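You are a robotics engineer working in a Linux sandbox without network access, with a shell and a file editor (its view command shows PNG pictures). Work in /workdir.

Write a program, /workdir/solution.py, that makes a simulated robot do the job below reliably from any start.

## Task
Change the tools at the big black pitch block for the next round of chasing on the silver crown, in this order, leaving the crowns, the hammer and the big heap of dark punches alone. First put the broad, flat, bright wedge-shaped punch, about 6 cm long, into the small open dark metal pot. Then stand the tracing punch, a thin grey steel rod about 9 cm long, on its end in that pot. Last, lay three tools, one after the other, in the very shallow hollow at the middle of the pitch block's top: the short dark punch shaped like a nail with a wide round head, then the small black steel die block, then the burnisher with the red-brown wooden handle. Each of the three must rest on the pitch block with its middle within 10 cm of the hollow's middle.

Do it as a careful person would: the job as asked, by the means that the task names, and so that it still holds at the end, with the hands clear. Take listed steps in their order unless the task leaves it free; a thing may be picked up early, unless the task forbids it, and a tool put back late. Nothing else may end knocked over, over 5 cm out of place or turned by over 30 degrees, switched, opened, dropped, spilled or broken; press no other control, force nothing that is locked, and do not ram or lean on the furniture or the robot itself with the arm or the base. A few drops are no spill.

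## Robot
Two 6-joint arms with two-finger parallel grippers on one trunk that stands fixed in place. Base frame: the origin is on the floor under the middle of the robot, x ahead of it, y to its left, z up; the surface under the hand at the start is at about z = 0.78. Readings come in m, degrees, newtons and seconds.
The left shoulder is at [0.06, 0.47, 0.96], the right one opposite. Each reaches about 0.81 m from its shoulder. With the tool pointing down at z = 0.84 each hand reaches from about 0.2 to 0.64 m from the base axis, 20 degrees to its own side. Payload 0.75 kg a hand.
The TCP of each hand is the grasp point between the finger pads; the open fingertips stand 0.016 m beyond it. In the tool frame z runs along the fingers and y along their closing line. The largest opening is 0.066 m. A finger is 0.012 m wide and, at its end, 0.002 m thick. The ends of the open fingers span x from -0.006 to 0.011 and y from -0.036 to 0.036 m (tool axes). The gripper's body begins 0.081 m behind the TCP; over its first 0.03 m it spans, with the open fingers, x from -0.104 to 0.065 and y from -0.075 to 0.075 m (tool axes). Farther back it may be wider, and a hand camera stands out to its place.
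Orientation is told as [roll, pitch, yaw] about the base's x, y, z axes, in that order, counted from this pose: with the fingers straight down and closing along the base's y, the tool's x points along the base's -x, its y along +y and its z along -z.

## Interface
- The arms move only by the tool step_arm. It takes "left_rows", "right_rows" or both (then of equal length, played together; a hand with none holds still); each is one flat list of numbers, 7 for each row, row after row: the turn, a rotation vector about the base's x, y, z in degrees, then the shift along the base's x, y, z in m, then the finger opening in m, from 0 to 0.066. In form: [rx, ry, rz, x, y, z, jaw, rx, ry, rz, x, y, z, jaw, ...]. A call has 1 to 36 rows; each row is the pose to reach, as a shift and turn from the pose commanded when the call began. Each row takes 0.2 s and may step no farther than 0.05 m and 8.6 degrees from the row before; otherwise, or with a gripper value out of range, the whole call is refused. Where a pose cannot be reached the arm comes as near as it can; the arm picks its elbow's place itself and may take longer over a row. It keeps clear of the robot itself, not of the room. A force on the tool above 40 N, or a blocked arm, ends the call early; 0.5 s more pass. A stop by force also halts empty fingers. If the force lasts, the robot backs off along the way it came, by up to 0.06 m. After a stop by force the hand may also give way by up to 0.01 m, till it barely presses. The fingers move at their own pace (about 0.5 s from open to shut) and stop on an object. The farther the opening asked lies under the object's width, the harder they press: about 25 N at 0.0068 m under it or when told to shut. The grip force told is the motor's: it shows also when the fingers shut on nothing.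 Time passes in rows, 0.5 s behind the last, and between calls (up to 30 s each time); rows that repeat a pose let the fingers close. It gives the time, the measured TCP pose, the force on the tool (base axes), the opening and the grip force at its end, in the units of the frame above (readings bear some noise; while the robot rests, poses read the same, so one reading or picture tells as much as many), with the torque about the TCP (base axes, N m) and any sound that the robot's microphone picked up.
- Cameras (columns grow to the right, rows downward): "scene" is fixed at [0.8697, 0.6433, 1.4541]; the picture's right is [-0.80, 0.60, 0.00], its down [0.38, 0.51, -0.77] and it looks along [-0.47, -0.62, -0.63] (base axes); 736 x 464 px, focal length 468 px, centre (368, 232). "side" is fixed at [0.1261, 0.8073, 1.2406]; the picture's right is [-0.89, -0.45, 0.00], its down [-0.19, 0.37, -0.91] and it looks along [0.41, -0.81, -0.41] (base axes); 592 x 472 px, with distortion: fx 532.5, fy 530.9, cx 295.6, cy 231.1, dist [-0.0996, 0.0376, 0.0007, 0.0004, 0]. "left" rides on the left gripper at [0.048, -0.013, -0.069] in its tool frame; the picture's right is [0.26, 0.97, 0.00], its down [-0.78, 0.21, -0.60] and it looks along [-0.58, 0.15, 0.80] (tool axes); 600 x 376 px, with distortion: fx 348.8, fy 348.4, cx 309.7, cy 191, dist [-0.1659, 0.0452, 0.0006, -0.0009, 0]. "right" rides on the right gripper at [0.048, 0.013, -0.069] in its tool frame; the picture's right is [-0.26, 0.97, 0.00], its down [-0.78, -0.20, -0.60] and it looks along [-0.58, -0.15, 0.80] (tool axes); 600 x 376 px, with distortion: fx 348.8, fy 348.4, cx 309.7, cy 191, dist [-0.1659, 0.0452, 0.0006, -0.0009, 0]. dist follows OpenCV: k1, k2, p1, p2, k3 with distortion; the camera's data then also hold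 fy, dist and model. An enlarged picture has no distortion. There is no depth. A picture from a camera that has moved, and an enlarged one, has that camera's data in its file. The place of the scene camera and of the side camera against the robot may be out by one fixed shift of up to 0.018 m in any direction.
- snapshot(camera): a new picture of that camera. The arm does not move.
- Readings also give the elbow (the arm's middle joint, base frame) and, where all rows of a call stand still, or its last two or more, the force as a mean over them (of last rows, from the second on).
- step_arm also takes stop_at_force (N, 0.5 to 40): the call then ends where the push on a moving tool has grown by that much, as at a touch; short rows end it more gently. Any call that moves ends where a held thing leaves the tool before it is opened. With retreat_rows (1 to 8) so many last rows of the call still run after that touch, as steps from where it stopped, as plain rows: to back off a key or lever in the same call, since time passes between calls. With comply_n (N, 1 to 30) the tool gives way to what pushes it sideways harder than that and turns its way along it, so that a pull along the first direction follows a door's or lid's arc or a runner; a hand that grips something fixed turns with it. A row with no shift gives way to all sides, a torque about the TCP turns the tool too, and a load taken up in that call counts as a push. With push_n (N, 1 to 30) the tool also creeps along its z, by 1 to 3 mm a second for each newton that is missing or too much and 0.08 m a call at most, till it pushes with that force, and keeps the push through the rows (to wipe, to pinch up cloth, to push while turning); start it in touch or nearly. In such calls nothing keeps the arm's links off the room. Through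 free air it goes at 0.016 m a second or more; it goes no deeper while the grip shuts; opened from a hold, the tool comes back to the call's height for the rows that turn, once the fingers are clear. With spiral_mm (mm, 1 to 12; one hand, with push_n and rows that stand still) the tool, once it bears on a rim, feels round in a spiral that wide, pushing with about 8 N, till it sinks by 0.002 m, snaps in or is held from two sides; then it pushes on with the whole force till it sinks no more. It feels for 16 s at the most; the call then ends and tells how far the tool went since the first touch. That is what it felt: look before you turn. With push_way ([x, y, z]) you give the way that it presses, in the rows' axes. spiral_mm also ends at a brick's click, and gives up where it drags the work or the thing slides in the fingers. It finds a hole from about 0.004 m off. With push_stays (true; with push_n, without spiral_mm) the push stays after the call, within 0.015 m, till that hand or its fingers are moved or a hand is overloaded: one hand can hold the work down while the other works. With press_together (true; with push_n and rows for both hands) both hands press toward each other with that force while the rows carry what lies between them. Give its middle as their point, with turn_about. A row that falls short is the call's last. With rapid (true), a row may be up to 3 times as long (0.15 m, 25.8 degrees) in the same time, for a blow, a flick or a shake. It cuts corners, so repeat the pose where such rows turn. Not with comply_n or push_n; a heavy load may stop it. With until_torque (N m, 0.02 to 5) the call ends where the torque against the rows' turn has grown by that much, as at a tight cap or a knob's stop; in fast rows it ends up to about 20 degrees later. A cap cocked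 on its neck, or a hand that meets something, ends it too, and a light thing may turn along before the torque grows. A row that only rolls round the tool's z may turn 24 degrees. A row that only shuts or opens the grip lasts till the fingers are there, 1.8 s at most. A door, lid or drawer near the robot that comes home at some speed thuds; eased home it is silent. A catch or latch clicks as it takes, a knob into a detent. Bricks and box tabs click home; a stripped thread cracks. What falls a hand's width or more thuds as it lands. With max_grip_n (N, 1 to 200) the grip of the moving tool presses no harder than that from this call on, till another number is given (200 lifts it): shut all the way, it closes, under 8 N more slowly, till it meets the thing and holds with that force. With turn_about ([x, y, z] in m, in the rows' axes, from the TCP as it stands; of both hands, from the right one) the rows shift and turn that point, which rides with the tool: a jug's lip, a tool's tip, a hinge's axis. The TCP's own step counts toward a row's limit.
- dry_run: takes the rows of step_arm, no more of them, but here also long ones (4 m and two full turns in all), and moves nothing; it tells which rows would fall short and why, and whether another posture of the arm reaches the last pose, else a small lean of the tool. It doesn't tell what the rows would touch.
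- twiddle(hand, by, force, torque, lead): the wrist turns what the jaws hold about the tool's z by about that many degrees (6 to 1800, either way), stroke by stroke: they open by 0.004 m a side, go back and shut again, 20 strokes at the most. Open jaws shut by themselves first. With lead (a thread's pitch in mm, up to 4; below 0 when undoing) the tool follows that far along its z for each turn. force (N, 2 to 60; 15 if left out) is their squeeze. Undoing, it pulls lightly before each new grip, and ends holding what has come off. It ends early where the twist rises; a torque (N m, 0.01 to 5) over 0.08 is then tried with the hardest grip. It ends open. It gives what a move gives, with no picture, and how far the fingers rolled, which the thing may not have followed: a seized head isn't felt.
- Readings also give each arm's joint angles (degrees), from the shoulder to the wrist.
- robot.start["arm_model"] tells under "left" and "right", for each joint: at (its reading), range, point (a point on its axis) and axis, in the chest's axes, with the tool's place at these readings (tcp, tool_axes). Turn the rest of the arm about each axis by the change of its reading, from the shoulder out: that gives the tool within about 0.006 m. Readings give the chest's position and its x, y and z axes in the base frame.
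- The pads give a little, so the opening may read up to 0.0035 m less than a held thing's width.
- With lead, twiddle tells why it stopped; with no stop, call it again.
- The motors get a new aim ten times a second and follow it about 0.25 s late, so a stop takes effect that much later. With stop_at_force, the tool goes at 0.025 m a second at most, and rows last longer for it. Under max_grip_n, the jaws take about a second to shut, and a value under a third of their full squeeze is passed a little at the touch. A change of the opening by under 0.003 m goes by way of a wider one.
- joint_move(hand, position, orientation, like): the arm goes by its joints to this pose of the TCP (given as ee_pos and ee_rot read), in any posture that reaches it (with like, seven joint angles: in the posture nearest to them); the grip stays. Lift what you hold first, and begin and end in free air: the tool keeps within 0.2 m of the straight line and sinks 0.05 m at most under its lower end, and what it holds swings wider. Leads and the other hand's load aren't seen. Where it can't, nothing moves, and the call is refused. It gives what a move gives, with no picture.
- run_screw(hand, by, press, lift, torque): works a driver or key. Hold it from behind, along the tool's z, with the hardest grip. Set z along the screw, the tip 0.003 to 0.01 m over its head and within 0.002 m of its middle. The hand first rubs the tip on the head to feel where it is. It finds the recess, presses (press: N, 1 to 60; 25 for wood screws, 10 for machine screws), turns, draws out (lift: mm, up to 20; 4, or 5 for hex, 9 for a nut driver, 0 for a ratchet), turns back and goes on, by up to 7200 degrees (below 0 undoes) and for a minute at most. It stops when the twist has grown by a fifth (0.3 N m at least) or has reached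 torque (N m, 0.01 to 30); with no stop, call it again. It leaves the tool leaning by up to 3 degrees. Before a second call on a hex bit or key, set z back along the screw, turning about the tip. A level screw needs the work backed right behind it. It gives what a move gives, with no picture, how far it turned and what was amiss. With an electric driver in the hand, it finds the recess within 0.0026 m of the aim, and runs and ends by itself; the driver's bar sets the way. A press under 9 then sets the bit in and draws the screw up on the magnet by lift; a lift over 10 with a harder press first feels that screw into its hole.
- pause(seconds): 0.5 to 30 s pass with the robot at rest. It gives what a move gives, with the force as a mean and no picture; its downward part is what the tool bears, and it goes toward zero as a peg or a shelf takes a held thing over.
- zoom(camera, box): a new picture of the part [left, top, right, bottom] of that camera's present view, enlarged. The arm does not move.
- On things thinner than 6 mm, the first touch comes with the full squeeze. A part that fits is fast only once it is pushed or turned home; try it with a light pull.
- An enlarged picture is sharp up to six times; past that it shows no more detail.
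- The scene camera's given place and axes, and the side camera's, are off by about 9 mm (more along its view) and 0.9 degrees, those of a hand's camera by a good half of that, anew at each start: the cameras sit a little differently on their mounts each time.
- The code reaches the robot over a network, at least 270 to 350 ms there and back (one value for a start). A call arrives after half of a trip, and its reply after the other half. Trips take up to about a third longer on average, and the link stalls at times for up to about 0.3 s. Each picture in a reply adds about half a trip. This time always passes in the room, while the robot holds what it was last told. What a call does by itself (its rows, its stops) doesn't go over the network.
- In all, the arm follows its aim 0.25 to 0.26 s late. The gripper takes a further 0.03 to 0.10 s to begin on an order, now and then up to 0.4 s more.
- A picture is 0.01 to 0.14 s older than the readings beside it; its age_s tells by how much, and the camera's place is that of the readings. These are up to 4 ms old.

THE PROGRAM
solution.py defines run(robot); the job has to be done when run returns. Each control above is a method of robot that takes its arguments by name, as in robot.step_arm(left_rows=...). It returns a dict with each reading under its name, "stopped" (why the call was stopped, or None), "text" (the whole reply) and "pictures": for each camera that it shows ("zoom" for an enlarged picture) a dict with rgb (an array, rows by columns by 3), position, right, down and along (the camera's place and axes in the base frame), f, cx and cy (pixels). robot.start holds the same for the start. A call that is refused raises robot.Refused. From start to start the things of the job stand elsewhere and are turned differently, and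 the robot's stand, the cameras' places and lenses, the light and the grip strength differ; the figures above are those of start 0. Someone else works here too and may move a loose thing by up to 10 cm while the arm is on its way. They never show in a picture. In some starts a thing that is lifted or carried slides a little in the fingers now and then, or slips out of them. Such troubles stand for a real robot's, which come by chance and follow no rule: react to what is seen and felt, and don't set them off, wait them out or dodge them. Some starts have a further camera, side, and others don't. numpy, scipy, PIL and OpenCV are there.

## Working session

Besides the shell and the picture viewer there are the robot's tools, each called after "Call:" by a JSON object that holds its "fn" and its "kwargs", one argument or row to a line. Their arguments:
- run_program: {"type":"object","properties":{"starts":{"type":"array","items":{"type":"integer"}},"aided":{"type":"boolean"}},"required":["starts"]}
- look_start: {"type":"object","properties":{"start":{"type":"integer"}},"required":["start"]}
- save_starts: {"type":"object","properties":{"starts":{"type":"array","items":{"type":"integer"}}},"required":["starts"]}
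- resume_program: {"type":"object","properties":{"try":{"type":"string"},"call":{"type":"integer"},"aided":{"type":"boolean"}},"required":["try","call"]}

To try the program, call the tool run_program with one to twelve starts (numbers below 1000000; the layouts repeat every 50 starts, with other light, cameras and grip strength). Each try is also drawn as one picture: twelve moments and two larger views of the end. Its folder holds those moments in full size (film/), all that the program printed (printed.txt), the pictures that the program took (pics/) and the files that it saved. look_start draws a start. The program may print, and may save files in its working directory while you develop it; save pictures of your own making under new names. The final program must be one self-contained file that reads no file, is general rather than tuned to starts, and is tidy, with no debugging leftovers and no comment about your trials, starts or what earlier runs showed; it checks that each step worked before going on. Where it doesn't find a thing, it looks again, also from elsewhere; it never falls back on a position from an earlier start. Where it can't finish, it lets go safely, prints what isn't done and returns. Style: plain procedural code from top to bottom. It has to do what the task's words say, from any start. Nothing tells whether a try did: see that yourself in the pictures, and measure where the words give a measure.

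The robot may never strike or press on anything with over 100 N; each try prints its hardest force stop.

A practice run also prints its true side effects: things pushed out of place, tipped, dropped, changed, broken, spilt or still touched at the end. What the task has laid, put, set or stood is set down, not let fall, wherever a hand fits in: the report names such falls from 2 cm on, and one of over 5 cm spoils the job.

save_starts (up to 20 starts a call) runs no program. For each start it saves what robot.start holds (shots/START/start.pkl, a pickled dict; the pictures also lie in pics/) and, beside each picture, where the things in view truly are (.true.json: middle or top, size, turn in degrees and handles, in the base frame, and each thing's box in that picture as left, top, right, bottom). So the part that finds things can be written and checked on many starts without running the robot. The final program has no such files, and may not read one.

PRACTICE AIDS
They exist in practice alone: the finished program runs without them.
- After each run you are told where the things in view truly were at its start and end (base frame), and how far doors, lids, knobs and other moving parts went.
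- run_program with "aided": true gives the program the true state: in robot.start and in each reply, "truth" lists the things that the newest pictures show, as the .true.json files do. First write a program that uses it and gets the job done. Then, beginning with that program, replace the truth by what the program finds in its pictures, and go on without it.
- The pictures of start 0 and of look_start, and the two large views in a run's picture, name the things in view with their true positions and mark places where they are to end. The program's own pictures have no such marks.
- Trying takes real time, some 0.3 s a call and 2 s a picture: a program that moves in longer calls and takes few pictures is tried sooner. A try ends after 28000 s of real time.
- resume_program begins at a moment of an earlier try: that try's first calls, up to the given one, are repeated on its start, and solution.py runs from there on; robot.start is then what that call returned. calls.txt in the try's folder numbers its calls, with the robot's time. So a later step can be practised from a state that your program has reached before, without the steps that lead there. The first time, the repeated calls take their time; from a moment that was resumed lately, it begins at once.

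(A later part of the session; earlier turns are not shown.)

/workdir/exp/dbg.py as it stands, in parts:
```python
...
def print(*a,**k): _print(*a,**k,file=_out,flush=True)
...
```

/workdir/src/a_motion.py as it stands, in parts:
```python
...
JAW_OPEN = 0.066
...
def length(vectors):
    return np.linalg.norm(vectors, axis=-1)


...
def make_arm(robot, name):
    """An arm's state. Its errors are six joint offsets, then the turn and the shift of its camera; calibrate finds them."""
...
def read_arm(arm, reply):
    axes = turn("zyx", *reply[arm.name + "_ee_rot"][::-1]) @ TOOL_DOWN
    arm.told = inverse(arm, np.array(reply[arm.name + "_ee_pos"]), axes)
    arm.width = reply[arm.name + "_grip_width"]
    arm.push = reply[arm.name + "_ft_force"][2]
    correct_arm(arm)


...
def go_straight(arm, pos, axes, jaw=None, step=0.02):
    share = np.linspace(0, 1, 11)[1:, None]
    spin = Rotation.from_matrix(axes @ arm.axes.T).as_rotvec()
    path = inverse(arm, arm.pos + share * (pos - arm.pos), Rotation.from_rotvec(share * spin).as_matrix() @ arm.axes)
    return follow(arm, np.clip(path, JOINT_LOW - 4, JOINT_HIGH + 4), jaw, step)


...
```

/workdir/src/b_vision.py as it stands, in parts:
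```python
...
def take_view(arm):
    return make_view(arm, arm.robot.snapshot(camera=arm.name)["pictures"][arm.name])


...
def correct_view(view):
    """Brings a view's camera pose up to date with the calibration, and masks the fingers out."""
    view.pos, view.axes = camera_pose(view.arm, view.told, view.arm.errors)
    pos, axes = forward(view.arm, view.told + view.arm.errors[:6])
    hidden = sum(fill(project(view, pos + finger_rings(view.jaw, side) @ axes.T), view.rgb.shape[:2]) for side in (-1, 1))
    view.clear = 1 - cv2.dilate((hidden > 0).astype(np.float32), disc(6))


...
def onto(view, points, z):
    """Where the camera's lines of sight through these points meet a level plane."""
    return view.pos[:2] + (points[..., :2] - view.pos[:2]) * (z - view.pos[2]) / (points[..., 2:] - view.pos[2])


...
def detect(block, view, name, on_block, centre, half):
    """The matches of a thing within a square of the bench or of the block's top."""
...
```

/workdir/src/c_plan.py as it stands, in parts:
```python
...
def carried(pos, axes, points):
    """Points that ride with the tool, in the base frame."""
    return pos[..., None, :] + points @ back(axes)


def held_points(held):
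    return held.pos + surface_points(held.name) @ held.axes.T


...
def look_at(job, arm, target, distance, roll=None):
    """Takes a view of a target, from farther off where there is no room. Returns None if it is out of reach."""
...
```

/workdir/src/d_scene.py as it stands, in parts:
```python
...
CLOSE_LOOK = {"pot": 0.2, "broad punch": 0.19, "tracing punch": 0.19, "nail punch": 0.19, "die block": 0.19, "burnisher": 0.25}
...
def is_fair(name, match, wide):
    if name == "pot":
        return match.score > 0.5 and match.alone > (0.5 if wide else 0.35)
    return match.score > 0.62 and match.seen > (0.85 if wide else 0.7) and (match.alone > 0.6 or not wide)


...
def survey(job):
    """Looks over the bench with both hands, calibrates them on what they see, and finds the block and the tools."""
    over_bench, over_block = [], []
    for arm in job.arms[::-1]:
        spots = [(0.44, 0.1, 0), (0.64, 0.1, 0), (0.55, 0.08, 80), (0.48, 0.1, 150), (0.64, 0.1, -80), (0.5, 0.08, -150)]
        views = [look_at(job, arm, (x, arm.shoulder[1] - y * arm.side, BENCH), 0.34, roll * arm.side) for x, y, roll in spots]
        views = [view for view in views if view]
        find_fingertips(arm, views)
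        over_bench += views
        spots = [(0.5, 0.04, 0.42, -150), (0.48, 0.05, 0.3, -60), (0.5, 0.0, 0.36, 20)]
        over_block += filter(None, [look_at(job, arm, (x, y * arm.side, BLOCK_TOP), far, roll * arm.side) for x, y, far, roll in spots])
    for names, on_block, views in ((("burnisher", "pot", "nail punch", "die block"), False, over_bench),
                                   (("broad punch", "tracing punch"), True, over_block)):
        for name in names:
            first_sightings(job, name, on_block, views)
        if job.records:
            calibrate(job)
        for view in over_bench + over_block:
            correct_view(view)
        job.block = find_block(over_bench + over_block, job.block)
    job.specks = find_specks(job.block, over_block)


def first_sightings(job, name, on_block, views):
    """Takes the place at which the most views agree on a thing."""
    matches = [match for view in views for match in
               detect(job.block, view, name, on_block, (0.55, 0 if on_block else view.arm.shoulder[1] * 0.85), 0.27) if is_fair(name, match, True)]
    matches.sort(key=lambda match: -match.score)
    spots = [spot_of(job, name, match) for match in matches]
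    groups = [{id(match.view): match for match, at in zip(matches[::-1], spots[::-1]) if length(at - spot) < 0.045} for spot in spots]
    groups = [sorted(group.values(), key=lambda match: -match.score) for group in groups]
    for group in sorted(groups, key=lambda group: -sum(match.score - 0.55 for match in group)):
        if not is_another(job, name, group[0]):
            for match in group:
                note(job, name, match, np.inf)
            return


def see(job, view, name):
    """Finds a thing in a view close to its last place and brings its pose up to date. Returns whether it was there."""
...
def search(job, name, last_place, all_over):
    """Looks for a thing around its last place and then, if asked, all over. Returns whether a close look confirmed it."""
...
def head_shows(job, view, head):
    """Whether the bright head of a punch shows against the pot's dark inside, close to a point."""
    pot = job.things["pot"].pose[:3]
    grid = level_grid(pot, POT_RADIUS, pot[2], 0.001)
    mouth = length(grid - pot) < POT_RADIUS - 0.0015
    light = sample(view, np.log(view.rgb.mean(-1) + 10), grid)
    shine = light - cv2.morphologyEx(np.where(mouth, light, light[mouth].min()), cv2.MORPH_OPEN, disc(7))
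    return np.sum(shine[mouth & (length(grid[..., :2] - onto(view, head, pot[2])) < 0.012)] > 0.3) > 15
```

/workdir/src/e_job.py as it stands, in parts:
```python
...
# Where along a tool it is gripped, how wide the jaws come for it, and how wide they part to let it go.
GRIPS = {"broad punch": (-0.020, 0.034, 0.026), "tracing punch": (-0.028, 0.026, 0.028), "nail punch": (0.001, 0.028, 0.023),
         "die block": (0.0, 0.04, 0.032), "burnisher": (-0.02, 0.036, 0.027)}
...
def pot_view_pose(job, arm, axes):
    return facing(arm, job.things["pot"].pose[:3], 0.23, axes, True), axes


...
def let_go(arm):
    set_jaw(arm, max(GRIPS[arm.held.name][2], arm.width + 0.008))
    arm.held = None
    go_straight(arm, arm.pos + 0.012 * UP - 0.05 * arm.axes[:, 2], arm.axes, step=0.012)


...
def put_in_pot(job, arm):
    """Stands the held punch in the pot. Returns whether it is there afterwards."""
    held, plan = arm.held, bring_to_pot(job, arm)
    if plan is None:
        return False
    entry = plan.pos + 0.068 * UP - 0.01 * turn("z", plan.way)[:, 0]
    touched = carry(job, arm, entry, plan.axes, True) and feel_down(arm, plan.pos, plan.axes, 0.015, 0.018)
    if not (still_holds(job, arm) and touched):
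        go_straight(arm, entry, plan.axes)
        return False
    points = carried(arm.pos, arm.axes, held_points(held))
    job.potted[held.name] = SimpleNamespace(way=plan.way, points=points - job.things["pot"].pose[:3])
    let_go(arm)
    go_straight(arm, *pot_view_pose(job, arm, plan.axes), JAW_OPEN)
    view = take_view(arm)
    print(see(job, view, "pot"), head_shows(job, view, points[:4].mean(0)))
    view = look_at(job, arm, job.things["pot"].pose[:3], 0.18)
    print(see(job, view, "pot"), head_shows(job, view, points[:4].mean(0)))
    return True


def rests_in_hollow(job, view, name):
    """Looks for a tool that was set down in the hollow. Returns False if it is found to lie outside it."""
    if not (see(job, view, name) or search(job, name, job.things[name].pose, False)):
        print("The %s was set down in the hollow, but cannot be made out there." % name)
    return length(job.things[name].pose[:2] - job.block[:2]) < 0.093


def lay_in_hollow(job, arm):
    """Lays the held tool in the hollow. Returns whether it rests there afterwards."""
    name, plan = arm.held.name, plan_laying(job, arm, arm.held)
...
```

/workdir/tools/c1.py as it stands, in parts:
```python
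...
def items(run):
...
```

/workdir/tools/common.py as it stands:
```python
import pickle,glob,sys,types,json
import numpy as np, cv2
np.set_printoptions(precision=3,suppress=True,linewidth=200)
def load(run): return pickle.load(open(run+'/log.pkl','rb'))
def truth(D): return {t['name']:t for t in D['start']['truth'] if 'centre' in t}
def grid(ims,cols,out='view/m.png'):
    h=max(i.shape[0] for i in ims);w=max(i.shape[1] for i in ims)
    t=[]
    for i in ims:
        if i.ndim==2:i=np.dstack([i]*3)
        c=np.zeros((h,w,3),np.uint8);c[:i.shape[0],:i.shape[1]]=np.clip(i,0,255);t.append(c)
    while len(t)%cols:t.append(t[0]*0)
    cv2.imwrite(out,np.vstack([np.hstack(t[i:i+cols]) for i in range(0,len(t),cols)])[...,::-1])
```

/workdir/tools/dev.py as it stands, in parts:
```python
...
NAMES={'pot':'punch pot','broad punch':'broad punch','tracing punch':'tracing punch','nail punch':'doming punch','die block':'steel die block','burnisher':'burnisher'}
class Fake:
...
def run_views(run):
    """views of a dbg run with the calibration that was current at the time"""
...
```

```bash
cd /workdir && python - <<'EOF'
import sys;sys.path.insert(0,'tools')
from common import *
N=['punch pot','broad punch','tracing punch','doming punch','steel die block','burnisher']
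import os
for r in sorted(glob.glob('runs/0*')):
    if not os.path.exists(r+'/log.pkl'): continue
    try: D=load(r)
    except Exception as e: print(r,e);continue
    if not isinstance(D,dict) or 'log' not in D: continue
    last={t['name']:(np.array(t['centre']),0) for t in D['start'].get('truth') or [] if t['name'] in N and 'centre' in t};out=[]
    for i,l in enumerate(D['log']):
        tr=l.get('truth') or (l.get('r') or {}).get('truth') or []
        for t in tr:
            if t['name'] in N and 'centre' in t:
                c=np.array(t['centre']);o=last.get(t['name'])
                if o is not None and np.linalg.norm((c-o[0])[:2])>.012 and abs(c[2]-o[0][2])<.004 and (c[2]<.81 or t['name'] in N[1:3] and .85<c[2]<.86): out.append((t['name'],o[1],i,(o[0]*1000).round(),(c*1000).round()))
                last[t['name']]=(c,i)
    if out: print(r,out[:3])
EOF
grep -l MOVED runs/*/trace.txt | head -30; grep -h MOVED runs/01[3-9]*/trace.txt runs/02*/trace.txt | cut -c1-150 | head -20; cat runs/004_start2/calls.txt | head -60
```

```text
1 3.4 s step_arm
2 6.0 s step_arm
3 6.3 s snapshot
4 12.2 s step_arm
5 12.5 s snapshot
6 19.3 s step_arm
7 19.6 s snapshot
8 21.9 s step_arm
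9 22.4 s snapshot
10 24.6 s step_arm
11 24.9 s snapshot
12 27.8 s step_arm
13 28.1 s snapshot
14 31.9 s step_arm
15 32.2 s snapshot
16 35.5 s step_arm
17 35.8 s snapshot
18 40.6 s step_arm
19 41.0 s snapshot
20 47.2 s step_arm
21 47.5 s snapshot
22 54.5 s step_arm
23 54.9 s snapshot
24 57.9 s step_arm
25 58.2 s snapshot
26 60.8 s step_arm
27 61.2 s snapshot
28 64.4 s step_arm
29 64.7 s snapshot
30 66.5 s step_arm
31 66.9 s snapshot
32 68.5 s step_arm
33 68.9 s snapshot
34 74.7 s step_arm
35 75.0 s snapshot
36 78.2 s step_arm
37 78.6 s snapshot
38 81.8 s step_arm
39 82.1 s snapshot
40 89.8 s step_arm
41 90.1 s snapshot
42 98.3 s step_arm
43 100.2 s step_arm
44 100.5 s snapshot
45 104.5 s step_arm
46 105.8 s step_arm
47 107.0 s step_arm
48 108.2 s step_arm
49 109.5 s step_arm
50 110.7 s step_arm
51 112.0 s step_arm
52 113.2 s step_arm
53 114.5 s step_arm
54 115.7 s step_arm
55 117.0 s step_arm
56 118.2 s step_arm
57 119.4 s step_arm
58 120.9 s step_arm
59 122.1 s step_arm
60 123.4 s step_armTraceback (most recent call last):
  File "<stdin>", line 10, in <module>
KeyError: 'start'
```

```bash
cd /workdir && python - <<'EOF'
import sys;sys.path.insert(0,'tools')
from common import *
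N=['punch pot','broad punch','tracing punch','doming punch','steel die block','burnisher']
import os
for r in sorted(glob.glob('runs/0*')):
    if not os.path.exists(r+'/log.pkl'): continue
    try: D=load(r)
    except Exception as e: print(r,e);continue
    if not isinstance(D,dict) or 'log' not in D or 'start' not in D: continue
    last={t['name']:(np.array(t['centre']),0) for t in D['start'].get('truth') or [] if t['name'] in N and 'centre' in t};out=[]
    for i,l in enumerate(D['log']):
        tr=l.get('truth') or (l.get('r') or {}).get('truth') or []
        for t in tr:
            if t['name'] in N and 'centre' in t:
                c=np.array(t['centre']);o=last.get(t['name'])
                if o is not None and np.linalg.norm((c-o[0])[:2])>.012 and abs(c[2]-o[0][2])<.004 and (c[2]<.81 or t['name'] in N[1:3] and .85<c[2]<.86): out.append((t['name'],o[1],i,(o[0]*1000).round(),(c*1000).round()))
                last[t['name']]=(c,i)
    if out: print(r,out[:3])
EOF
```

```text
runs/017_start2 [('punch pot', 111, 112, array([750., 310., 807.]), array([752., 291., 807.]))]
```

```bash
cd /workdir && cat tools/t2.py; cat > tools/t7.py <<'EOF'
exec(open('tools/dev.py').read())
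# all wide matches of the bench things in the survey views, with truth
for run in sys.argv[1:]:
    V,block,D=run_views(run);ns=sorted(V)[:18];T=truth(D)
    last=[l for l in D['log'] if l['kind']=='snap'][18]['arms']
    for n in ns:
        v=V[n];a=last[v.arm.name];v.arm.errors,v.arm.camera_pos=a['errors'],a['camera_pos'];correct_view(v)
    bench=[V[n] for n in ns[:6]+ns[9:15]]
    for name in ('nail punch','die block'):
        out=[]
        for v in bench:
            for m in detect(None,v,name,False,(0.55,v.arm.shoulder[1]*.85),.27):
                if is_fair(name,m,True):
                    p=onto(v,m.pose[:3],.787);who=min(NAMES,key=lambda k:length(p-T[NAMES[k]]['centre'][:2]));d=length(p-T[NAMES[who]]['centre'][:2])
                    out.append('%s:%.2f/%.2f'%(who[:4] if d<(.09 if who=='burnisher' else .03) else '?',m.score,m.alone))
        print(run[-3:],name[:4],' '.join(sorted(out)))
EOF
python tools/t7.py 021_start10{1,2,3,4,5} & python tools/t7.py 021_start10{6,7,8,9} 021_start110; wait
```

```text
exec(open('tools/dev.py').read())
np.set_printoptions(precision=1)
def replay(run):
    global look_at
    D=load(run);rb=Fake(D['start']);it=iter([l for l in D['log'] if l['kind']=='snap'])
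    job=SimpleNamespace(arms=[make_arm(rb,'left'),make_arm(rb,'right')],block=None,things={},records=[],potted={},lost_at={},specks=np.zeros((0,3)),views=[])
    def look_at(job,arm,*a):
        l=next(it);assert l['h']==arm.name;v=make_view(arm,l['pic']);job.views.append(v);return v
    survey(job)
    T=truth(D);hol=np.array([t['top'] for t in D['start']['truth'] if t['name']=='pitch block hollow'][0])
    return job,T,hol
def one(run):
    t=time.time();job,T,hol=replay(run)
    out='%s %.0fs block %s specks %s\n'%(run,time.time()-t,(job.block-np.r_[hol[:2],0,0])*[1000,1000,0,1],(job.specks-hol).round(3).tolist()[:6])
    for n in SHAPES:
        if n not in job.things: out+='   %s MISSING\n'%n;continue
        th=job.things[n];c=np.r_[T[NAMES[n]]['centre'],T[NAMES[n]]['yaw']]
        if n=='pot':c[2]=.835
        e=(th.pose-c)*[1000,1000,1000,1];e[3]=(e[3]+180)%360-180 if n not in('pot','die block') else (e[3]+45)%90-45
        out+='   %-14s %s %s\n'%(n,e,[int(s.score*100) for s in th.sightings])
    for a in job.arms:a.robot=None
    pickle.dump((job,T,hol),open(run+'/job.pkl','wb'))
    return out
if __name__=='__main__':
    import multiprocessing as mp;cv2.setNumThreads(1)
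    runs=sys.argv[1:] or sorted(glob.glob('runs/009_*')+glob.glob('runs/010_*'))
    with mp.Pool(2) as p:
        for o in p.imap(one,runs): print(o,end='')
101 nail ?:0.69/0.64 nail:0.84/0.86 nail:0.85/0.87 nail:0.86/0.84 nail:0.86/0.87 nail:0.89/0.86
101 die  burn:0.64/0.61 burn:0.70/0.65 die :0.72/0.81 die :0.78/0.85 die :0.83/0.88 die :0.84/0.89 nail:0.64/0.70 nail:0.64/0.70 nail:0.66/0.71
102 nail ?:0.64/0.67 ?:0.65/0.61 ?:0.65/0.62 ?:0.75/0.64 burn:0.67/0.66 nail:0.82/0.86 nail:0.88/0.89 nail:0.88/0.89 nail:0.89/0.90
102 die  burn:0.63/0.68 burn:0.64/0.64 burn:0.66/0.60 burn:0.66/0.60 burn:0.68/0.67 burn:0.79/0.85 die :0.83/0.89 die :0.89/0.92 nail:0.62/0.71 nail:0.65/0.73
103 nail ?:0.62/0.62 ?:0.64/0.65 ?:0.66/0.62 ?:0.70/0.61 ?:0.71/0.62 die :0.71/0.62 nail:0.85/0.87 nail:0.85/0.87 nail:0.86/0.87 nail:0.86/0.88 nail:0.89/0.87 nail:0.89/0.87
103 die  burn:0.67/0.65 burn:0.68/0.80 die :0.81/0.86 die :0.85/0.89 die :0.85/0.89 nail:0.62/0.72 nail:0.63/0.70 nail:0.63/0.71 nail:0.63/0.72 nail:0.63/0.74
104 nail ?:0.64/0.67 ?:0.65/0.63 ?:0.65/0.64 ?:0.66/0.62 ?:0.73/0.63 ?:0.78/0.65 nail:0.85/0.86 nail:0.86/0.87 nail:0.87/0.89 nail:0.91/0.91
104 die  burn:0.64/0.64 burn:0.71/0.61 die :0.86/0.90 die :0.88/0.91 nail:0.62/0.72 nail:0.63/0.71 nail:0.63/0.72 nail:0.66/0.74
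105 nail ?:0.65/0.65 ?:0.70/0.67 nail:0.84/0.84 nail:0.84/0.86 nail:0.85/0.86 nail:0.88/0.88
105 die  ?:0.76/0.61 die :0.79/0.86 die :0.90/0.93 die :0.90/0.93 nail:0.63/0.72 nail:0.66/0.75 nail:0.66/0.75 nail:0.70/0.78
106 nail ?:0.63/0.62 ?:0.65/0.67 ?:0.66/0.60 ?:0.66/0.64 ?:0.68/0.64 ?:0.69/0.61 ?:0.73/0.62 ?:0.74/0.72 burn:0.63/0.62 burn:0.67/0.65 nail:0.84/0.84 nail:0.84/0.86 nail:0.85/0.88 nail:0.86/0.87 nail:0.88/0.87
106 die  burn:0.65/0.63 die :0.83/0.88 die :0.87/0.92 die :0.88/0.91 nail:0.62/0.70 nail:0.63/0.72 nail:0.68/0.75 nail:0.70/0.78
107 nail ?:0.64/0.65 ?:0.72/0.64 burn:0.66/0.62 nail:0.80/0.84 nail:0.83/0.85 nail:0.86/0.86 nail:0.86/0.87 nail:0.88/0.89 nail:0.89/0.90
107 die  ?:0.66/0.72 burn:0.63/0.68 burn:0.64/0.60 burn:0.64/0.68 burn:0.66/0.61 burn:0.69/0.62 die :0.75/0.81 die :0.80/0.86 die :0.84/0.89 nail:0.62/0.71 nail:0.63/0.74
108 nail ?:0.71/0.61 die :0.68/0.63 nail:0.82/0.84 nail:0.83/0.86 nail:0.85/0.86 nail:0.87/0.83 nail:0.89/0.87
108 die  burn:0.62/0.62 burn:0.63/0.63 burn:0.63/0.64 burn:0.63/0.72 burn:0.65/0.65 burn:0.68/0.65 die :0.84/0.88 die :0.86/0.89 die :0.86/0.90 die :0.86/0.90 nail:0.63/0.68 nail:0.64/0.69 nail:0.65/0.70
109 nail ?:0.64/0.67 ?:0.65/0.60 ?:0.67/0.65 ?:0.71/0.62 ?:0.74/0.64 ?:0.76/0.61 burn:0.62/0.61 die :0.66/0.61 nail:0.81/0.85 nail:0.83/0.85 nail:0.84/0.87 nail:0.85/0.87 nail:0.86/0.87 nail:0.86/0.88
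109 die  ?:0.66/0.65 ?:0.71/0.65 burn:0.64/0.60 burn:0.68/0.62 burn:0.71/0.66 die :0.83/0.87 die :0.84/0.88 die :0.86/0.90 die :0.88/0.91 nail:0.62/0.71 nail:0.67/0.74 nail:0.68/0.77
110 nail ?:0.71/0.64 burn:0.67/0.66 burn:0.67/0.67 burn:0.71/0.67 nail:0.84/0.85 nail:0.84/0.86 nail:0.86/0.86
110 die  burn:0.63/0.61 burn:0.64/0.64 die :0.84/0.89 die :0.85/0.89 die :0.87/0.91 die :0.89/0.92 nail:0.63/0.72 nail:0.65/0.73
```

```bash
cd /workdir && cp -r src src_ctx4 && python - <<'EOF'
import re
p='src/d_scene.py';s=open(p).read()
s=s.replace('''    for names, on_block, views in ((("burnisher", "pot", "nail punch", "die block"), False, over_bench),
                                   (("broad punch", "tracing punch"), True, over_block)):
''','''    for names, on_block, views in ((("burnisher", "pot"), False, over_bench), (("nail punch", "die block"), False, over_bench),
                                   (("broad punch", "tracing punch"), True, over_block)):
''')
s=s.replace("-sum(match.score - 0.55 for match in group)","-sum((match.score * match.alone) ** 4 for match in group)")
open(p,'w').write(s)
p='src/e_job.py';s=open(p).read()
s=s.replace('"tracing punch": (-0.028, 0.026, 0.028)','"tracing punch": (-0.022, 0.026, 0.024)')
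open(p,'w').write(s)
EOF
python tools/t2.py runs/021_start10{1,2,3,4} runs/018_start6{0,1,2,3}
```

```text
runs/021_start101 49s block [ 3.1 -2.3  0.  -0.8] specks [[-0.007, 0.025, 0.001], [-0.009, 0.027, 0.001], [-0.01, 0.028, 0.001], [-0.012, 0.029, 0.001], [-0.004, 0.029, 0.001], [-0.006, 0.03, 0.001]]
   pot            [ 3.8 -1.1  0.   6.5] [82, 73, 69, 67]
   broad punch    [ 3.  -1.6 -0.2  0.9] [88, 83, 83, 80, 78]
   tracing punch  [ 3.8 -0.5  1.   1.7] [87, 86, 82, 79, 72, 62]
   nail punch     [ 3.9 -1.5  0.2 -9.6] [89, 86, 86, 84, 84]
   die block      [ 2.3 -3.  -0.   5.5] [83, 83, 76, 72]
   burnisher      [ 1.3  0.8 -0.5  0.3] [90, 90, 89, 84]
runs/021_start102 48s block [ 0.  -2.8  0.  -0.8] specks [[-0.011, 0.027, 0.001], [-0.008, 0.028, 0.001], [-0.008, 0.029, 0.001], [-0.009, 0.03, 0.001], [-0.01, 0.031, 0.001], [-0.011, 0.032, 0.001]]
   pot            [ 0.4  0.7  0.1 36.1] [80, 72]
   broad punch    [0.6 1.  0.8 0.6] [89, 85, 84, 78, 72]
   tracing punch  [ 1.3  1.  -1.6  0.8] [82, 76, 76, 72]
   nail punch     [ 1.1  0.6 -0.  -6.8] [89, 87, 87, 82]
   die block      [ 2.   0.1 -0.1 -0.8] [89, 83]
   burnisher      [-0.4 -4.2 -0.6 -0.3] [92, 91, 90]
runs/021_start103 61s block [-6.5 -3.2  0.  -0.3] specks [[-0.016, 0.027, 0.001], [-0.019, 0.029, 0.001], [-0.019, 0.03, 0.001], [-0.02, 0.031, 0.001], [-0.012, 0.031, 0.001], [-0.013, 0.032, 0.001]]
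   pot            [ -5.5   1.2  -0.1 -36.8] [82, 76, 75, 70]
   broad punch    [-5.8 -0.4  1.6  1.8] [89, 85, 82, 78, 68]
   tracing punch  [-5.4  0.6  0.6  0.7] [85, 81, 79, 75, 69]
   nail punch     [-5.8  0.6  0.1 -1.3] [89, 88, 86, 85, 85, 84]
   die block      [-3.1 -0.1 -0.3  0.3] [85, 85, 80]
   burnisher      [-3.1 -0.3 -0.6  1. ] [89, 89, 88, 84]
runs/021_start104 59s block [-1.9 -1.9  0.  -0.9] specks [[-0.011, 0.027, 0.001], [-0.008, 0.028, 0.001], [-0.008, 0.029, 0.001], [-0.009, 0.03, 0.001], [-0.01, 0.031, 0.001], [-0.011, 0.032, 0.001]]
   pot            [-0.5  0.8 -0.2 -2.7] [83, 81]
   broad punch    [-0.8  1.5  0.3  1.3] [88, 84, 83, 78, 71]
   tracing punch  [ 1.3  2.4 -0.5 -0.4] [86, 83, 77, 73, 71]
   nail punch     [-0.5  2.4  0.   3.2] [87, 85, 85]
   die block      [ 1.7  1.  -0.  -1.1] [88, 85]
   burnisher      [-1.6  2.4  0.   0.7] [89, 89]
runs/018_start60 46s block [-1.7 -3.2  0.  -0.3] specks [[-0.015, 0.026, 0.001], [-0.013, 0.027, 0.001], [-0.012, 0.028, 0.001], [-0.013, 0.029, 0.001], [-0.015, 0.03, 0.001], [-0.017, 0.031, 0.001]]
   pot            [ -1.7  -1.   -0.1 -27.6] [82, 76]
   broad punch    [-2.6 -1.6 -0.5  1.8] [88, 84, 83, 79, 74]
   tracing punch  [-2.2 -0.1  1.6  0.2] [88, 86, 83, 70]
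   nail punch     [-2.5 -1.   0.2  1.6] [87, 85, 84]
   die block      [-0.7 -3.4 -0.4  5.7] [89, 86, 84, 78]
   burnisher      [-2.1 -1.2 -0.7  3.9] [89, 89, 84]
runs/018_start61 45s block [-1.9  0.2  0.  -0.2] specks [[-0.013, 0.026, 0.001], [-0.014, 0.028, 0.001], [-0.014, 0.029, 0.001], [-0.015, 0.03, 0.001], [-0.016, 0.031, 0.001], [-0.018, 0.032, 0.001]]
   pot            [-2.5  1.4  0.3 25.6] [84, 81]
   broad punch    [-2.6 -0.2 -1.5  1.2] [88, 83, 82, 74, 73]
   tracing punch  [-1.2  0.5 -1.5  0.1] [88, 87, 79, 66]
   nail punch     [-2.7  0.6  0.3  1. ] [83, 82, 80, 80, 80, 78]
   die block      [-0.2 -2.6 -0.7 10.2] [88, 88, 87, 87, 67]
   burnisher      [-1.   1.1 -0.6 -0.4] [91, 90, 87, 85]
runs/018_start62 59s block [-3.3 -1.8  0.  -1.4] specks [[-0.014, 0.024, 0.001], [-0.018, 0.026, 0.001], [-0.017, 0.027, 0.001], [-0.018, 0.028, 0.001], [-0.019, 0.029, 0.001], [-0.011, 0.029, 0.001]]
   pot            [-2.8  1.7  0.9 -9.7] [76, 75, 72]
   broad punch    [-3.7 -3.5 -0.6  1. ] [87, 86, 81, 79]
   tracing punch  [-2.2 -1.5  1.   0.2] [77, 74]
   nail punch     [-2.6 -1.6  0.2 -2. ] [87, 85, 85, 85, 83]
   die block      [-4.8 -4.3  0.1  8.6] [84, 79, 72]
   burnisher      [-3.2  0.9 -0.2 -1. ] [90, 88, 83]
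runs/018_start63 61s block [-1.1  0.   0.  -0.5] specks [[-0.01, 0.027, 0.001], [-0.007, 0.028, 0.001], [-0.007, 0.029, 0.001], [-0.007, 0.03, 0.001], [-0.008, 0.031, 0.001], [-0.009, 0.032, 0.001]]
   pot            [ 0.8 -0.3  0.4 15.3] [82, 74, 73, 72]
   broad punch    [ 1.   0.1 -0.7  0.5] [90, 85, 84, 75]
   tracing punch  [ 1.4  0.8 -0.6 -0.4] [88, 81, 78]
   nail punch     [-0.1  1.6  0.3  2.3] [89, 84, 82]
   die block      [ 1.   0.6 -0.1  0. ] [91, 83, 77]
   burnisher      [-0.6 -0.6 -0.4  0.1] [91, 91, 90, 90, 89]
```

```bash
cd /workdir && cat > tools/slides.py <<'EOF'
import sys,re;sys.path.insert(0,'tools')
from dev import *
# true in-hand pose of held things, call by call (aided runs); prints changes
for run in sys.argv[1:]:
    D=load(run);rb=Fake(D['start']);arms={h:make_arm(rb,h) for h in('left','right')}
    last=[l for l in D['log'] if l['kind']=='snap'][-1]['arms']
    for h in arms: arms[h].errors=last[h]['errors']
    prev={};out=[]
    for l in D['log']:
        if l['kind']!='step_arm': continue
        r=l['r']
        for h,a in arms.items():
            read_arm(a,r)
            if r[h+'_finger_force']<8 or a.width<.002: prev.pop(h,None);continue
            T=[t for t in r.get('truth') or [] if t['name'] in NAMES.values() and 'centre' in t and t['name']!='punch pot' and length(t['centre']-a.pos)<.06]
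            if not T: continue
            t=min(T,key=lambda t:length(t['centre']-a.pos));c=(t['centre']-a.pos)@a.axes*1000
            if h in prev and (length(c-prev[h][0])>2.6 or abs(a.width-prev[h][2])>.0008): out.append('%s #%d-%d d%s w%.1f>%.1f'%(t['name'][:5],prev[h][1],l['n'],(c-prev[h][0]).round(0),prev[h][2]*1000,a.width*1000))
            prev[h]=(c,l['n'],a.width)
    print(run[-3:],' | '.join(out))
EOF
python tools/slides.py runs/018_* runs/02*; grep -h "tracing\|held \[" runs/021_start101/trace.txt | cut -c1-220 | sed -n 8,20p
```

```text
t60 broad #59-60 d[-2. -6.  1.] w15.5>15.5 | traci #91-92 d[-2. -5.  1.] w9.5>9.5
t61 broad #58-59 d[ 0. -3.  7.] w15.4>15.2 | broad #59-61 d[-2.  1.  2.] w15.2>15.4 | traci #89-90 d[-2. -4.  8.] w9.3>9.3 | domin #118-119 d[ 3.  0. -0.] w6.9>6.9 | steel #154-155 d[-3.  0. -1.] w18.4>18.4 | burni #191-192 d[-2.  1. -2.] w17.4>17.4
t62 broad #58-59 d[ 3. -4.  5.] w15.5>15.5 | traci #91-92 d[ 1. -4.  7.] w9.4>9.4 | traci #92-94 d[ 4. -2. -2.] w9.4>9.4 | traci #94-96 d[-5.  3.  1.] w9.4>9.4 | steel #159-160 d[-7.  7.  3.] w21.3>21.3 | burni #197-198 d[ 9. -1. -0.] w17.2>17.2 | burni #198-199 d[-4.  4.  1.] w17.2>17.2
t63 broad #58-59 d[-3. -2.  0.] w13.6>13.6 | traci #89-90 d[-4. -1.  1.] w9.7>9.7 | domin #120-121 d[ 2. -2.  0.] w7.1>7.1
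t64 broad #59-60 d[  4. -14.   6.] w15.4>15.4 | traci #90-91 d[  2. -15.   7.] w9.2>9.2 | domin #121-122 d[-11.  -6.   2.] w6.6>6.6 | steel #155-156 d[-7. -3.  3.] w18.2>18.2 | burni #191-192 d[-2. -5.  1.] w17.1>17.1
t65 
t66 broad #57-58 d[-7. -2. -1.] w15.3>15.3 | traci #89-90 d[-8. -3. -0.] w9.5>9.5 | domin #119-120 d[3. 1. 1.] w12.3>12.2 | steel #153-154 d[ 5.  1. -1.] w18.6>18.6 | burni #186-187 d[3. 2. 4.] w17.7>17.6
t67 broad #59-60 d[-5.  8.  0.] w15.4>15.4 | traci #91-92 d[ 1. -4.  6.] w9.2>9.2 | domin #123-124 d[ 5. -4. -2.] w6.8>6.8 | steel #158-159 d[ 2. -4. -2.] w21.5>21.5 | burni #196-197 d[-4. -2.  1.] w17.2>17.2
t68 broad #58-59 d[-1.  7. -2.] w14.1>13.3 | traci #92-93 d[-0.  9. -1.] w9.5>9.4 | domin #123-124 d[ 3. -0. -2.] w6.7>6.7 | steel #157-158 d[ 4. -2. -3.] w18.2>18.3 | burni #195-196 d[-11.   7.  -6.] w18.6>18.6
t69 broad #58-59 d[ 1. -4.  1.] w13.7>13.6 | traci #90-91 d[-0. -3.  2.] w9.3>9.3
100 broad #59-60 d[-0.  5. -3.] w15.3>15.3 | traci #93-94 d[-2.  5. -3.] w9.5>9.5 | domin #127-128 d[-1. -3.  4.] w11.7>11.7 | steel #162-163 d[3. 1. 1.] w18.4>18.4 | burni #199-200 d[1. 2. 2.] w18.1>18.1 | burni #206-207 d[2. 0. 2.] w18.1>18.1
101 broad #58-59 d[-5.  4. -2.] w15.7>15.6 | traci #90-91 d[1. 2. 2.] w9.6>9.5 | traci #91-92 d[-4.  5. -1.] w9.5>9.5 | traci #104-105 d[ 3. -1.  2.] w9.5>9.5 | steel #164-165 d[2. 1. 2.] w21.2>21.2 | burni #198-199 d[-5. -4. -2.] w17.5>17.5
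102 
103 broad #58-59 d[ 1. -6.  1.] w15.5>15.4 | traci #92-93 d[-2. -6.  1.] w9.7>9.6 | domin #128-129 d[3. 1. 3.] w7.3>7.2 | steel #161-162 d[-2. -1.  4.] w21.5>21.5 | burni #196-197 d[ 1. -4. -0.] w17.5>17.6
104 broad #58-59 d[-1. -4.  0.] w15.4>15.4 | traci #94-95 d[-0. -4.  0.] w9.3>9.3 | burni #197-198 d[ 3. -4. -5.] w17.0>17.0
105 broad #59-60 d[-7. -1. -1.] w15.4>15.4 | traci #93-94 d[-7. -2. -1.] w9.5>9.5 | domin #127-128 d[-2.  1.  2.] w6.7>6.7 | steel #160-161 d[-4. -4. -1.] w18.3>18.3 | burni #196-197 d[-8.  1.  4.] w17.2>17.2
106 broad #58-59 d[ 3. -5.  1.] w15.4>15.4 | traci #91-92 d[ 1. -3.  1.] w9.4>9.4 | steel #163-164 d[-3. -2.  3.] w18.4>18.4 | burni #201-202 d[3. 4. 1.] w18.5>18.5
107 broad #59-60 d[-0. -5.  3.] w15.5>15.5 | traci #93-94 d[-1. -5.  2.] w9.7>9.7 | domin #127-128 d[-3. -0.  0.] w6.7>6.7 | steel #163-164 d[-3. -0.  0.] w21.3>21.3 | burni #201-202 d[-4. -7.  0.] w17.9>17.4
108 
109 broad #59-60 d[-0. -4.  3.] w15.2>15.2 | traci #94-95 d[ 1. -5.  4.] w9.2>9.2 | steel #172-173 d[-2.  1.  2.] w18.2>18.2 | burni #209-210 d[ 6. -1.  0.] w17.4>17.4
110 broad #58-59 d[-0. -3.  2.] w15.3>15.3 | traci #92-93 d[-0. -0.  6.] w9.5>9.5 | burni #196-197 d[-3. -1.  2.] w17.6>16.9
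# 78 t  179 plan_pick -> obj tracing punch left cost 0.7 tilt 42 head -89 y.z 0.00 x.z -0.67 (cpu 0.1)
# 80 t  186  lies_still -> True tracing punch [443.7 -41.3 855.4 -89.1] sc 0.73 0.62 0.79 | true [440. -40. 854.] y-90 t2 #80 (cpu 0.4)
   INHAND tracing punch #91 [-13.4  -4.7  39.3] believed [-15.8  -0.   36.9] w 9.5 
# 91 t  202 grasp -> True tracing punch w 9.5 held [445.7 -39.1 892.4] y-89 t1 | true [441. -39. 889.] y-92 t6 #91 (cpu 0.4)
   INHAND tracing punch #92 [-17.1   1.7  38. ] believed [-15.8  -0.   36.9] w 9.5 SLID
# 92 t  210  carry -> True aim [569.5 457.7 948. ] miss [ 2.4  0.9 -2. ] w 9.5 held [584.3 444.1 910.7] y-43 t86 | true [583. 443. 909.] y-47 t103 #92 (cpu 0.0)
# 94 t  213  carry -> True aim [614.4 396.  927.3] miss [ 0.9  0.4 -3.1] w 9.5 held [627.7 381.9 888.9] y-47 t86 | true [627. 381. 887.] y-48 t103 #94 (cpu 0.0)
   INHAND tracing punch #105 [-14.3   2.1  40.1] believed [-15.8  -0.   36.9] w 9.5 SLID
#105 t  227  feel_down -> True aim [608.  403.6 859.3] miss [-0.   3.1 -1.3] tilt 52 head -50 y.z 0.00 x.z 0.79 held [620.3 392.  822.8] y-54 t86 | true [621. 388. 822.] y-52 t109 #105 (cpu 0.0)
#130 t  269 grasp -> True nail punch w 7.1 held [453.3 310.2 821.9] y-28 t1 | true [450. 312. 822.] y-29 t12 #130 (cpu 0.2)
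#131 t  274  carry -> True aim [546.6  11.6 915.1] miss [-1.1  2.4 -4.8] w 7.1 held [546.8  12.7 896.2] y-45 t-13 | true [544.  14. 895.] y-46 t2 #131 (cpu 0.0)
#145 t  291  feel_down -> True aim [546.6  11.6 865.1] miss [-0.1 -0.5  0.1] tilt 32 head -45 y.z -0.00 x.z -0.54 held [548.    9.7 851.1] y-45 t-14 | true [545.  11. 850.] y-46 t2 #145 (cpu 0.1)
#164 t  328 grasp -> True die block w 21.2 held [397.7 421.3 825.8] y116 t-0 | true [395. 422. 827.] y26 t0 #164 (cpu 0.6)
```

```bash
cd /workdir && python - <<'EOF'
p='src/e_job.py';s=open(p).read()
old=s[s.index("    points = carried(arm.pos, arm.axes, held_points(held))\n"):s.index("def rests_in_hollow")]
new='''    points = carried(arm.pos, arm.axes, held_points(held))
    job.potted[held.name] = SimpleNamespace(way=plan.way, points=points - job.things["pot"].pose[:3])
    let_go(arm)
    go_straight(arm, *pot_view_pose(job, arm, plan.axes), JAW_OPEN)
    return stands_in_pot(job, arm, held.name, points[:4].mean(0))


def stands_in_pot(job, arm, name, head):
    """Looks for the head of a punch that was let go in the pot. Returns False if the punch is found to lie outside it."""
    pot = job.things["pot"].pose[:3]
    if head_shows(job, take_view(arm), head) or head_shows(job, look_at(job, arm, pot, CLOSE_LOOK["pot"]), head):
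        return True
    if search(job, name, pot, False):
        del job.potted[name]
        return False
    print("The %s was let go in the pot, but cannot be made out there." % name)
    return True


'''
s=s.replace(old,new)
open(p,'w').write(s)
p='src/d_scene.py';s=open(p).read()
s=s.replace('''close to a point."""
    pot = job.things["pot"].pose[:3]
''','''close to a point."""
    if not see(job, view, "pot"):
        return False
    pot = job.things["pot"].pose[:3]
''')
open(p,'w').write(s)
EOF
cat > exp/dbg2.py <<'EOF'
EOF
sed -i "s/^TRACE=.*/TRACE=['put_in_pot','lay_in_hollow','let_go','head_shows']/" exp/dbg.py
cat exp/dbg.py > exp/two.py; echo "STEPS={k:v for k,v in list(STEPS.items())[:2]}" >> exp/two.py; rm exp/dbg2.py; tools/build.sh two
```

```text
1230 solution.py
```

Call:
{"fn": "run_program", "kwargs": {
  "starts": [102],
  "aided": true
}}

```text
start 102: the program ran to its end; ended at 231 s after 110 calls; force stops 0; side effects: none; picture: runs/022_start102/film.png
truly, at the start (base frame, m): broad punch middle [0.48, 0.03, 0.854], turned -90.0 degrees; punch pot middle [0.752, 0.311, 0.807], turned 152.0 degrees; tracing punch middle [0.44, -0.09, 0.854], turned -90.0 degrees; punch pot top [0.752, 0.311, 0.784], turned 152.0 degrees; doming punch middle [0.428, 0.357, 0.785], turned -106.0 degrees; pitch block hollow top [0.555, -0.028, 0.842], turned 90.0 degrees; steel die block middle [0.353, 0.272, 0.788], turned 26.0 degrees; burnisher middle [0.488, -0.557, 0.788], turned -123.0 degrees; silver offcut middle [0.544, 0.005, 0.843], turned 90.0 degrees; pitch block middle [0.518, -0.027, 0.819], turned 90.0 degrees; far left upper drawer middle [0.477, 0.345, 0.637], slid to 0.0 (shut 0.0, open 0.34); scale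 tare button middle [0.594, 0.485, 0.799], slid to -0.0 (shut 0.0, open 0.002)
truly, at the end (base frame, m): broad punch middle [0.765, 0.31, 0.814], turned 179.0 degrees; punch pot middle [0.747, 0.311, 0.807], turned 153.0 degrees; tracing punch middle [0.722, 0.311, 0.824], turned -7.0 degrees; punch pot top [0.747, 0.311, 0.784], turned 153.0 degrees; doming punch middle [0.428, 0.357, 0.785], turned -106.0 degrees; pitch block hollow top [0.555, -0.028, 0.842], turned 90.0 degrees; steel die block middle [0.353, 0.272, 0.788], turned 26.0 degrees; burnisher middle [0.488, -0.557, 0.788], turned -123.0 degrees; scale tare button middle [0.594, 0.485, 0.799], slid to -0.0 (shut 0.0, open 0.002); far left upper drawer middle [0.477, 0.345, 0.637], slid to 0.0 (shut 0.0, open 0.34); scale middle [0.68, 0.54, 0.789], turned -90.0 degrees
truly, parts that move: far left upper drawer slides from 0 (shut) to 340 (open) mm: 0 at the start, 0 to 0 on the way, 0 at the end; scale tare button slides from 0 (shut) to 2 (open) mm: -0 at the start, -0 to -0 on the way, -0 at the end; middle left upper drawer slides from 0 (shut) to 340 (open) mm: 0 at the start, 0 to 0 on the way, 0 at the end; middle left lower drawer slides from 0 (shut) to 340 (open) mm: 0 at the start, 0 to 0 on the way, 0 at the end
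```

Call:
{"fn": "run_program", "kwargs": {
  "starts": [100,101,103,109,110],
  "aided": true
}}

```text
start 100: the program ran to its end; ended at 229 s after 109 calls; force stops 0; side effects: none; picture: runs/023_start100/film.png
truly, at the start (base frame, m): broad punch middle [0.48, 0.08, 0.854], turned -90.0 degrees; punch pot middle [0.586, 0.401, 0.807], turned 0.0 degrees; tracing punch middle [0.44, -0.04, 0.854], turned -90.0 degrees; punch pot top [0.586, 0.401, 0.784], turned 0.0 degrees; doming punch middle [0.51, 0.427, 0.785], turned 22.0 degrees; pitch block hollow top [0.555, 0.022, 0.842], turned 90.0 degrees; steel die block middle [0.343, 0.358, 0.788], turned -91.0 degrees; burnisher middle [0.491, -0.498, 0.788], turned -105.0 degrees; pitch block middle [0.518, 0.023, 0.819], turned 90.0 degrees
truly, at the end (base frame, m): broad punch middle [0.593, 0.389, 0.813], turned 123.0 degrees; punch pot middle [0.585, 0.403, 0.807], turned 1.0 degrees; tracing punch middle [0.572, 0.425, 0.824], turned -59.0 degrees; punch pot top [0.585, 0.403, 0.784], turned 1.0 degrees; doming punch middle [0.51, 0.427, 0.785], turned 22.0 degrees; pitch block hollow top [0.555, 0.022, 0.842], turned 90.0 degrees; steel die block middle [0.343, 0.358, 0.788], turned -91.0 degrees; burnisher middle [0.491, -0.498, 0.788], turned -105.0 degrees; scale tare button middle [0.594, 0.535, 0.799], slid to -0.0 (shut 0.0, open 0.002)
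truly, parts that move: scale tare button slides from 0 (shut) to 2 (open) mm: -0 at the start, -0 to -0 on the way, -0 at the end

start 101: the program ran to its end; ended at 236 s after 108 calls; force stops 0; side effects: none; picture: runs/023_start101/film.png
truly, at the start (base frame, m): broad punch middle [0.48, 0.08, 0.854], turned -90.0 degrees; punch pot middle [0.633, 0.37, 0.807], turned -151.0 degrees; tracing punch middle [0.44, -0.04, 0.854], turned -90.0 degrees; punch pot top [0.633, 0.37, 0.784], turned -151.0 degrees; doming punch middle [0.451, 0.31, 0.785], turned -28.0 degrees; pitch block hollow top [0.555, 0.022, 0.842], turned 90.0 degrees; steel die block middle [0.395, 0.421, 0.788], turned 27.0 degrees; burnisher middle [0.487, -0.424, 0.788], turned 177.0 degrees; pitch block middle [0.518, 0.023, 0.819], turned 90.0 degrees
truly, at the end (base frame, m): broad punch middle [0.639, 0.361, 0.812], turned 119.0 degrees; punch pot middle [0.632, 0.373, 0.807], turned -150.0 degrees; tracing punch middle [0.62, 0.395, 0.824], turned -59.0 degrees; punch pot top [0.632, 0.373, 0.784], turned -150.0 degrees; doming punch middle [0.451, 0.31, 0.785], turned -28.0 degrees; pitch block hollow top [0.555, 0.022, 0.842], turned 90.0 degrees; steel die block middle [0.395, 0.421, 0.788], turned 27.0 degrees; burnisher middle [0.487, -0.424, 0.788], turned 177.0 degrees; scale tare button middle [0.594, 0.535, 0.799], slid to -0.0 (shut 0.0, open 0.002)
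truly, parts that move: scale tare button slides from 0 (shut) to 2 (open) mm: -0 at the start, -0 to -0 on the way, -0 at the end; far left upper drawer slides from 0 (shut) to 340 (open) mm: 0 at the start, 0 to 0 on the way, 0 at the end; middle left upper drawer slides from 0 (shut) to 340 (open) mm: 0 at the start, 0 to 0 on the way, 0 at the end

start 103: the program ran to its end; ended at 250 s after 110 calls; force stops 0; side effects: none; picture: runs/023_start103/film.png
truly, at the start (base frame, m): broad punch middle [0.48, 0.03, 0.854], turned -90.0 degrees; punch pot middle [0.684, 0.313, 0.807], turned -24.0 degrees; tracing punch middle [0.44, -0.09, 0.854], turned -90.0 degrees; punch pot top [0.684, 0.313, 0.784], turned -24.0 degrees; doming punch middle [0.54, 0.295, 0.785], turned 1.0 degrees; pitch block hollow top [0.555, -0.028, 0.842], turned 90.0 degrees; steel die block middle [0.393, 0.368, 0.788], turned 154.0 degrees; burnisher middle [0.668, -0.369, 0.788], turned -19.0 degrees; pitch block middle [0.518, -0.027, 0.819], turned 90.0 degrees; silver offcut middle [0.544, 0.005, 0.843], turned 90.0 degrees
truly, at the end (base frame, m): broad punch middle [0.692, 0.305, 0.813], turned 138.0 degrees; punch pot middle [0.678, 0.317, 0.807], turned -27.0 degrees; tracing punch middle [0.662, 0.335, 0.824], turned -39.0 degrees; punch pot top [0.678, 0.317, 0.784], turned -27.0 degrees; doming punch middle [0.54, 0.295, 0.785], turned 1.0 degrees; pitch block hollow top [0.555, -0.028, 0.842], turned 90.0 degrees; steel die block middle [0.393, 0.368, 0.788], turned 154.0 degrees; burnisher middle [0.668, -0.369, 0.788], turned -19.0 degrees; scale tare button middle [0.594, 0.485, 0.799], slid to -0.0 (shut 0.0, open 0.002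); scale middle [0.68, 0.54, 0.789], turned -90.0 degrees
truly, parts that move: scale tare button slides from 0 (shut) to 2 (open) mm: -0 at the start, -0 to -0 on the way, -0 at the end; far left upper drawer slides from 0 (shut) to 340 (open) mm: 0 at the start, 0 to 0 on the way, 0 at the end; middle left upper drawer slides from 0 (shut) to 340 (open) mm: 0 at the start, 0 to 0 on the way, 0 at the end

start 109: the program ran to its end; ended at 234 s after 110 calls; force stops 0; side effects: none; picture: runs/023_start109/film.png
truly, at the start (base frame, m): broad punch middle [0.53, 0.03, 0.854], turned -90.0 degrees; punch pot middle [0.737, 0.381, 0.807], turned 176.0 degrees; tracing punch middle [0.49, -0.09, 0.854], turned -90.0 degrees; punch pot top [0.737, 0.381, 0.784], turned 176.0 degrees; doming punch middle [0.567, 0.324, 0.785], turned 107.0 degrees; pitch block hollow top [0.605, -0.028, 0.842], turned 90.0 degrees; steel die block middle [0.434, 0.338, 0.788], turned -99.0 degrees; burnisher middle [0.538, -0.394, 0.788], turned -171.0 degrees; pitch block middle [0.568, -0.027, 0.819], turned 90.0 degrees; silver offcut middle [0.594, 0.005, 0.843], turned 90.0 degrees; middle left upper drawer middle [0.527, -0.225, 0.637], slid to 0.0 (shut 0.0, open 0.34)
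truly, at the end (base frame, m): broad punch middle [0.749, 0.386, 0.813], turned -160.0 degrees; punch pot middle [0.733, 0.38, 0.807], turned 176.0 degrees; tracing punch middle [0.71, 0.371, 0.824], turned 15.0 degrees; punch pot top [0.733, 0.38, 0.784], turned 176.0 degrees; doming punch middle [0.567, 0.324, 0.785], turned 107.0 degrees; pitch block hollow top [0.605, -0.028, 0.842], turned 90.0 degrees; steel die block middle [0.434, 0.338, 0.788], turned -99.0 degrees; burnisher middle [0.538, -0.394, 0.788], turned -171.0 degrees; scale tare button middle [0.644, 0.485, 0.799], slid to -0.0 (shut 0.0, open 0.002)
truly, parts that move: middle left upper drawer slides from 0 (shut) to 340 (open) mm: 0 at the start, 0 to 0 on the way, 0 at the end; scale tare button slides from 0 (shut) to 2 (open) mm: -0 at the start, -0 to -0 on the way, -0 at the end; far left upper drawer slides from 0 (shut) to 340 (open) mm: 0 at the start, 0 to 0 on the way, 0 at the end; middle left lower drawer slides from 0 (shut) to 340 (open) mm: 0 at the start, 0 to 0 on the way, 0 at the end

start 110: the program ran to its end; ended at 228 s after 107 calls; force stops 0; side effects: none; picture: runs/023_start110/film.png
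truly, at the start (base frame, m): broad punch middle [0.48, 0.08, 0.854], turned -90.0 degrees; punch pot middle [0.712, 0.345, 0.807], turned -26.0 degrees; tracing punch middle [0.44, -0.04, 0.854], turned -90.0 degrees; punch pot top [0.712, 0.345, 0.784], turned -26.0 degrees; doming punch middle [0.442, 0.368, 0.785], turned 89.0 degrees; pitch block hollow top [0.555, 0.022, 0.842], turned 90.0 degrees; steel die block middle [0.394, 0.322, 0.788], turned 109.0 degrees; burnisher middle [0.638, -0.397, 0.788], turned -105.0 degrees; pitch block middle [0.518, 0.023, 0.819], turned 90.0 degrees; silver offcut middle [0.544, 0.055, 0.843], turned 90.0 degrees
truly, at the end (base frame, m): broad punch middle [0.722, 0.337, 0.813], turned 140.0 degrees; punch pot middle [0.709, 0.347, 0.807], turned -26.0 degrees; tracing punch middle [0.693, 0.365, 0.824], turned -42.0 degrees; punch pot top [0.709, 0.347, 0.784], turned -26.0 degrees; doming punch middle [0.442, 0.368, 0.785], turned 89.0 degrees; pitch block hollow top [0.555, 0.022, 0.842], turned 90.0 degrees; steel die block middle [0.394, 0.322, 0.788], turned 109.0 degrees; burnisher middle [0.638, -0.397, 0.788], turned -105.0 degrees; scale tare button middle [0.594, 0.535, 0.799], slid to -0.0 (shut 0.0, open 0.002)
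truly, parts that move: scale tare button slides from 0 (shut) to 2 (open) mm: -0 at the start, -0 to -0 on the way, -0 at the end; far left upper drawer slides from 0 (shut) to 340 (open) mm: 0 at the start, 0 to 0 on the way, 0 at the end; middle left upper drawer slides from 0 (shut) to 340 (open) mm: 0 at the start, 0 to 0 on the way, 0 at the end
```

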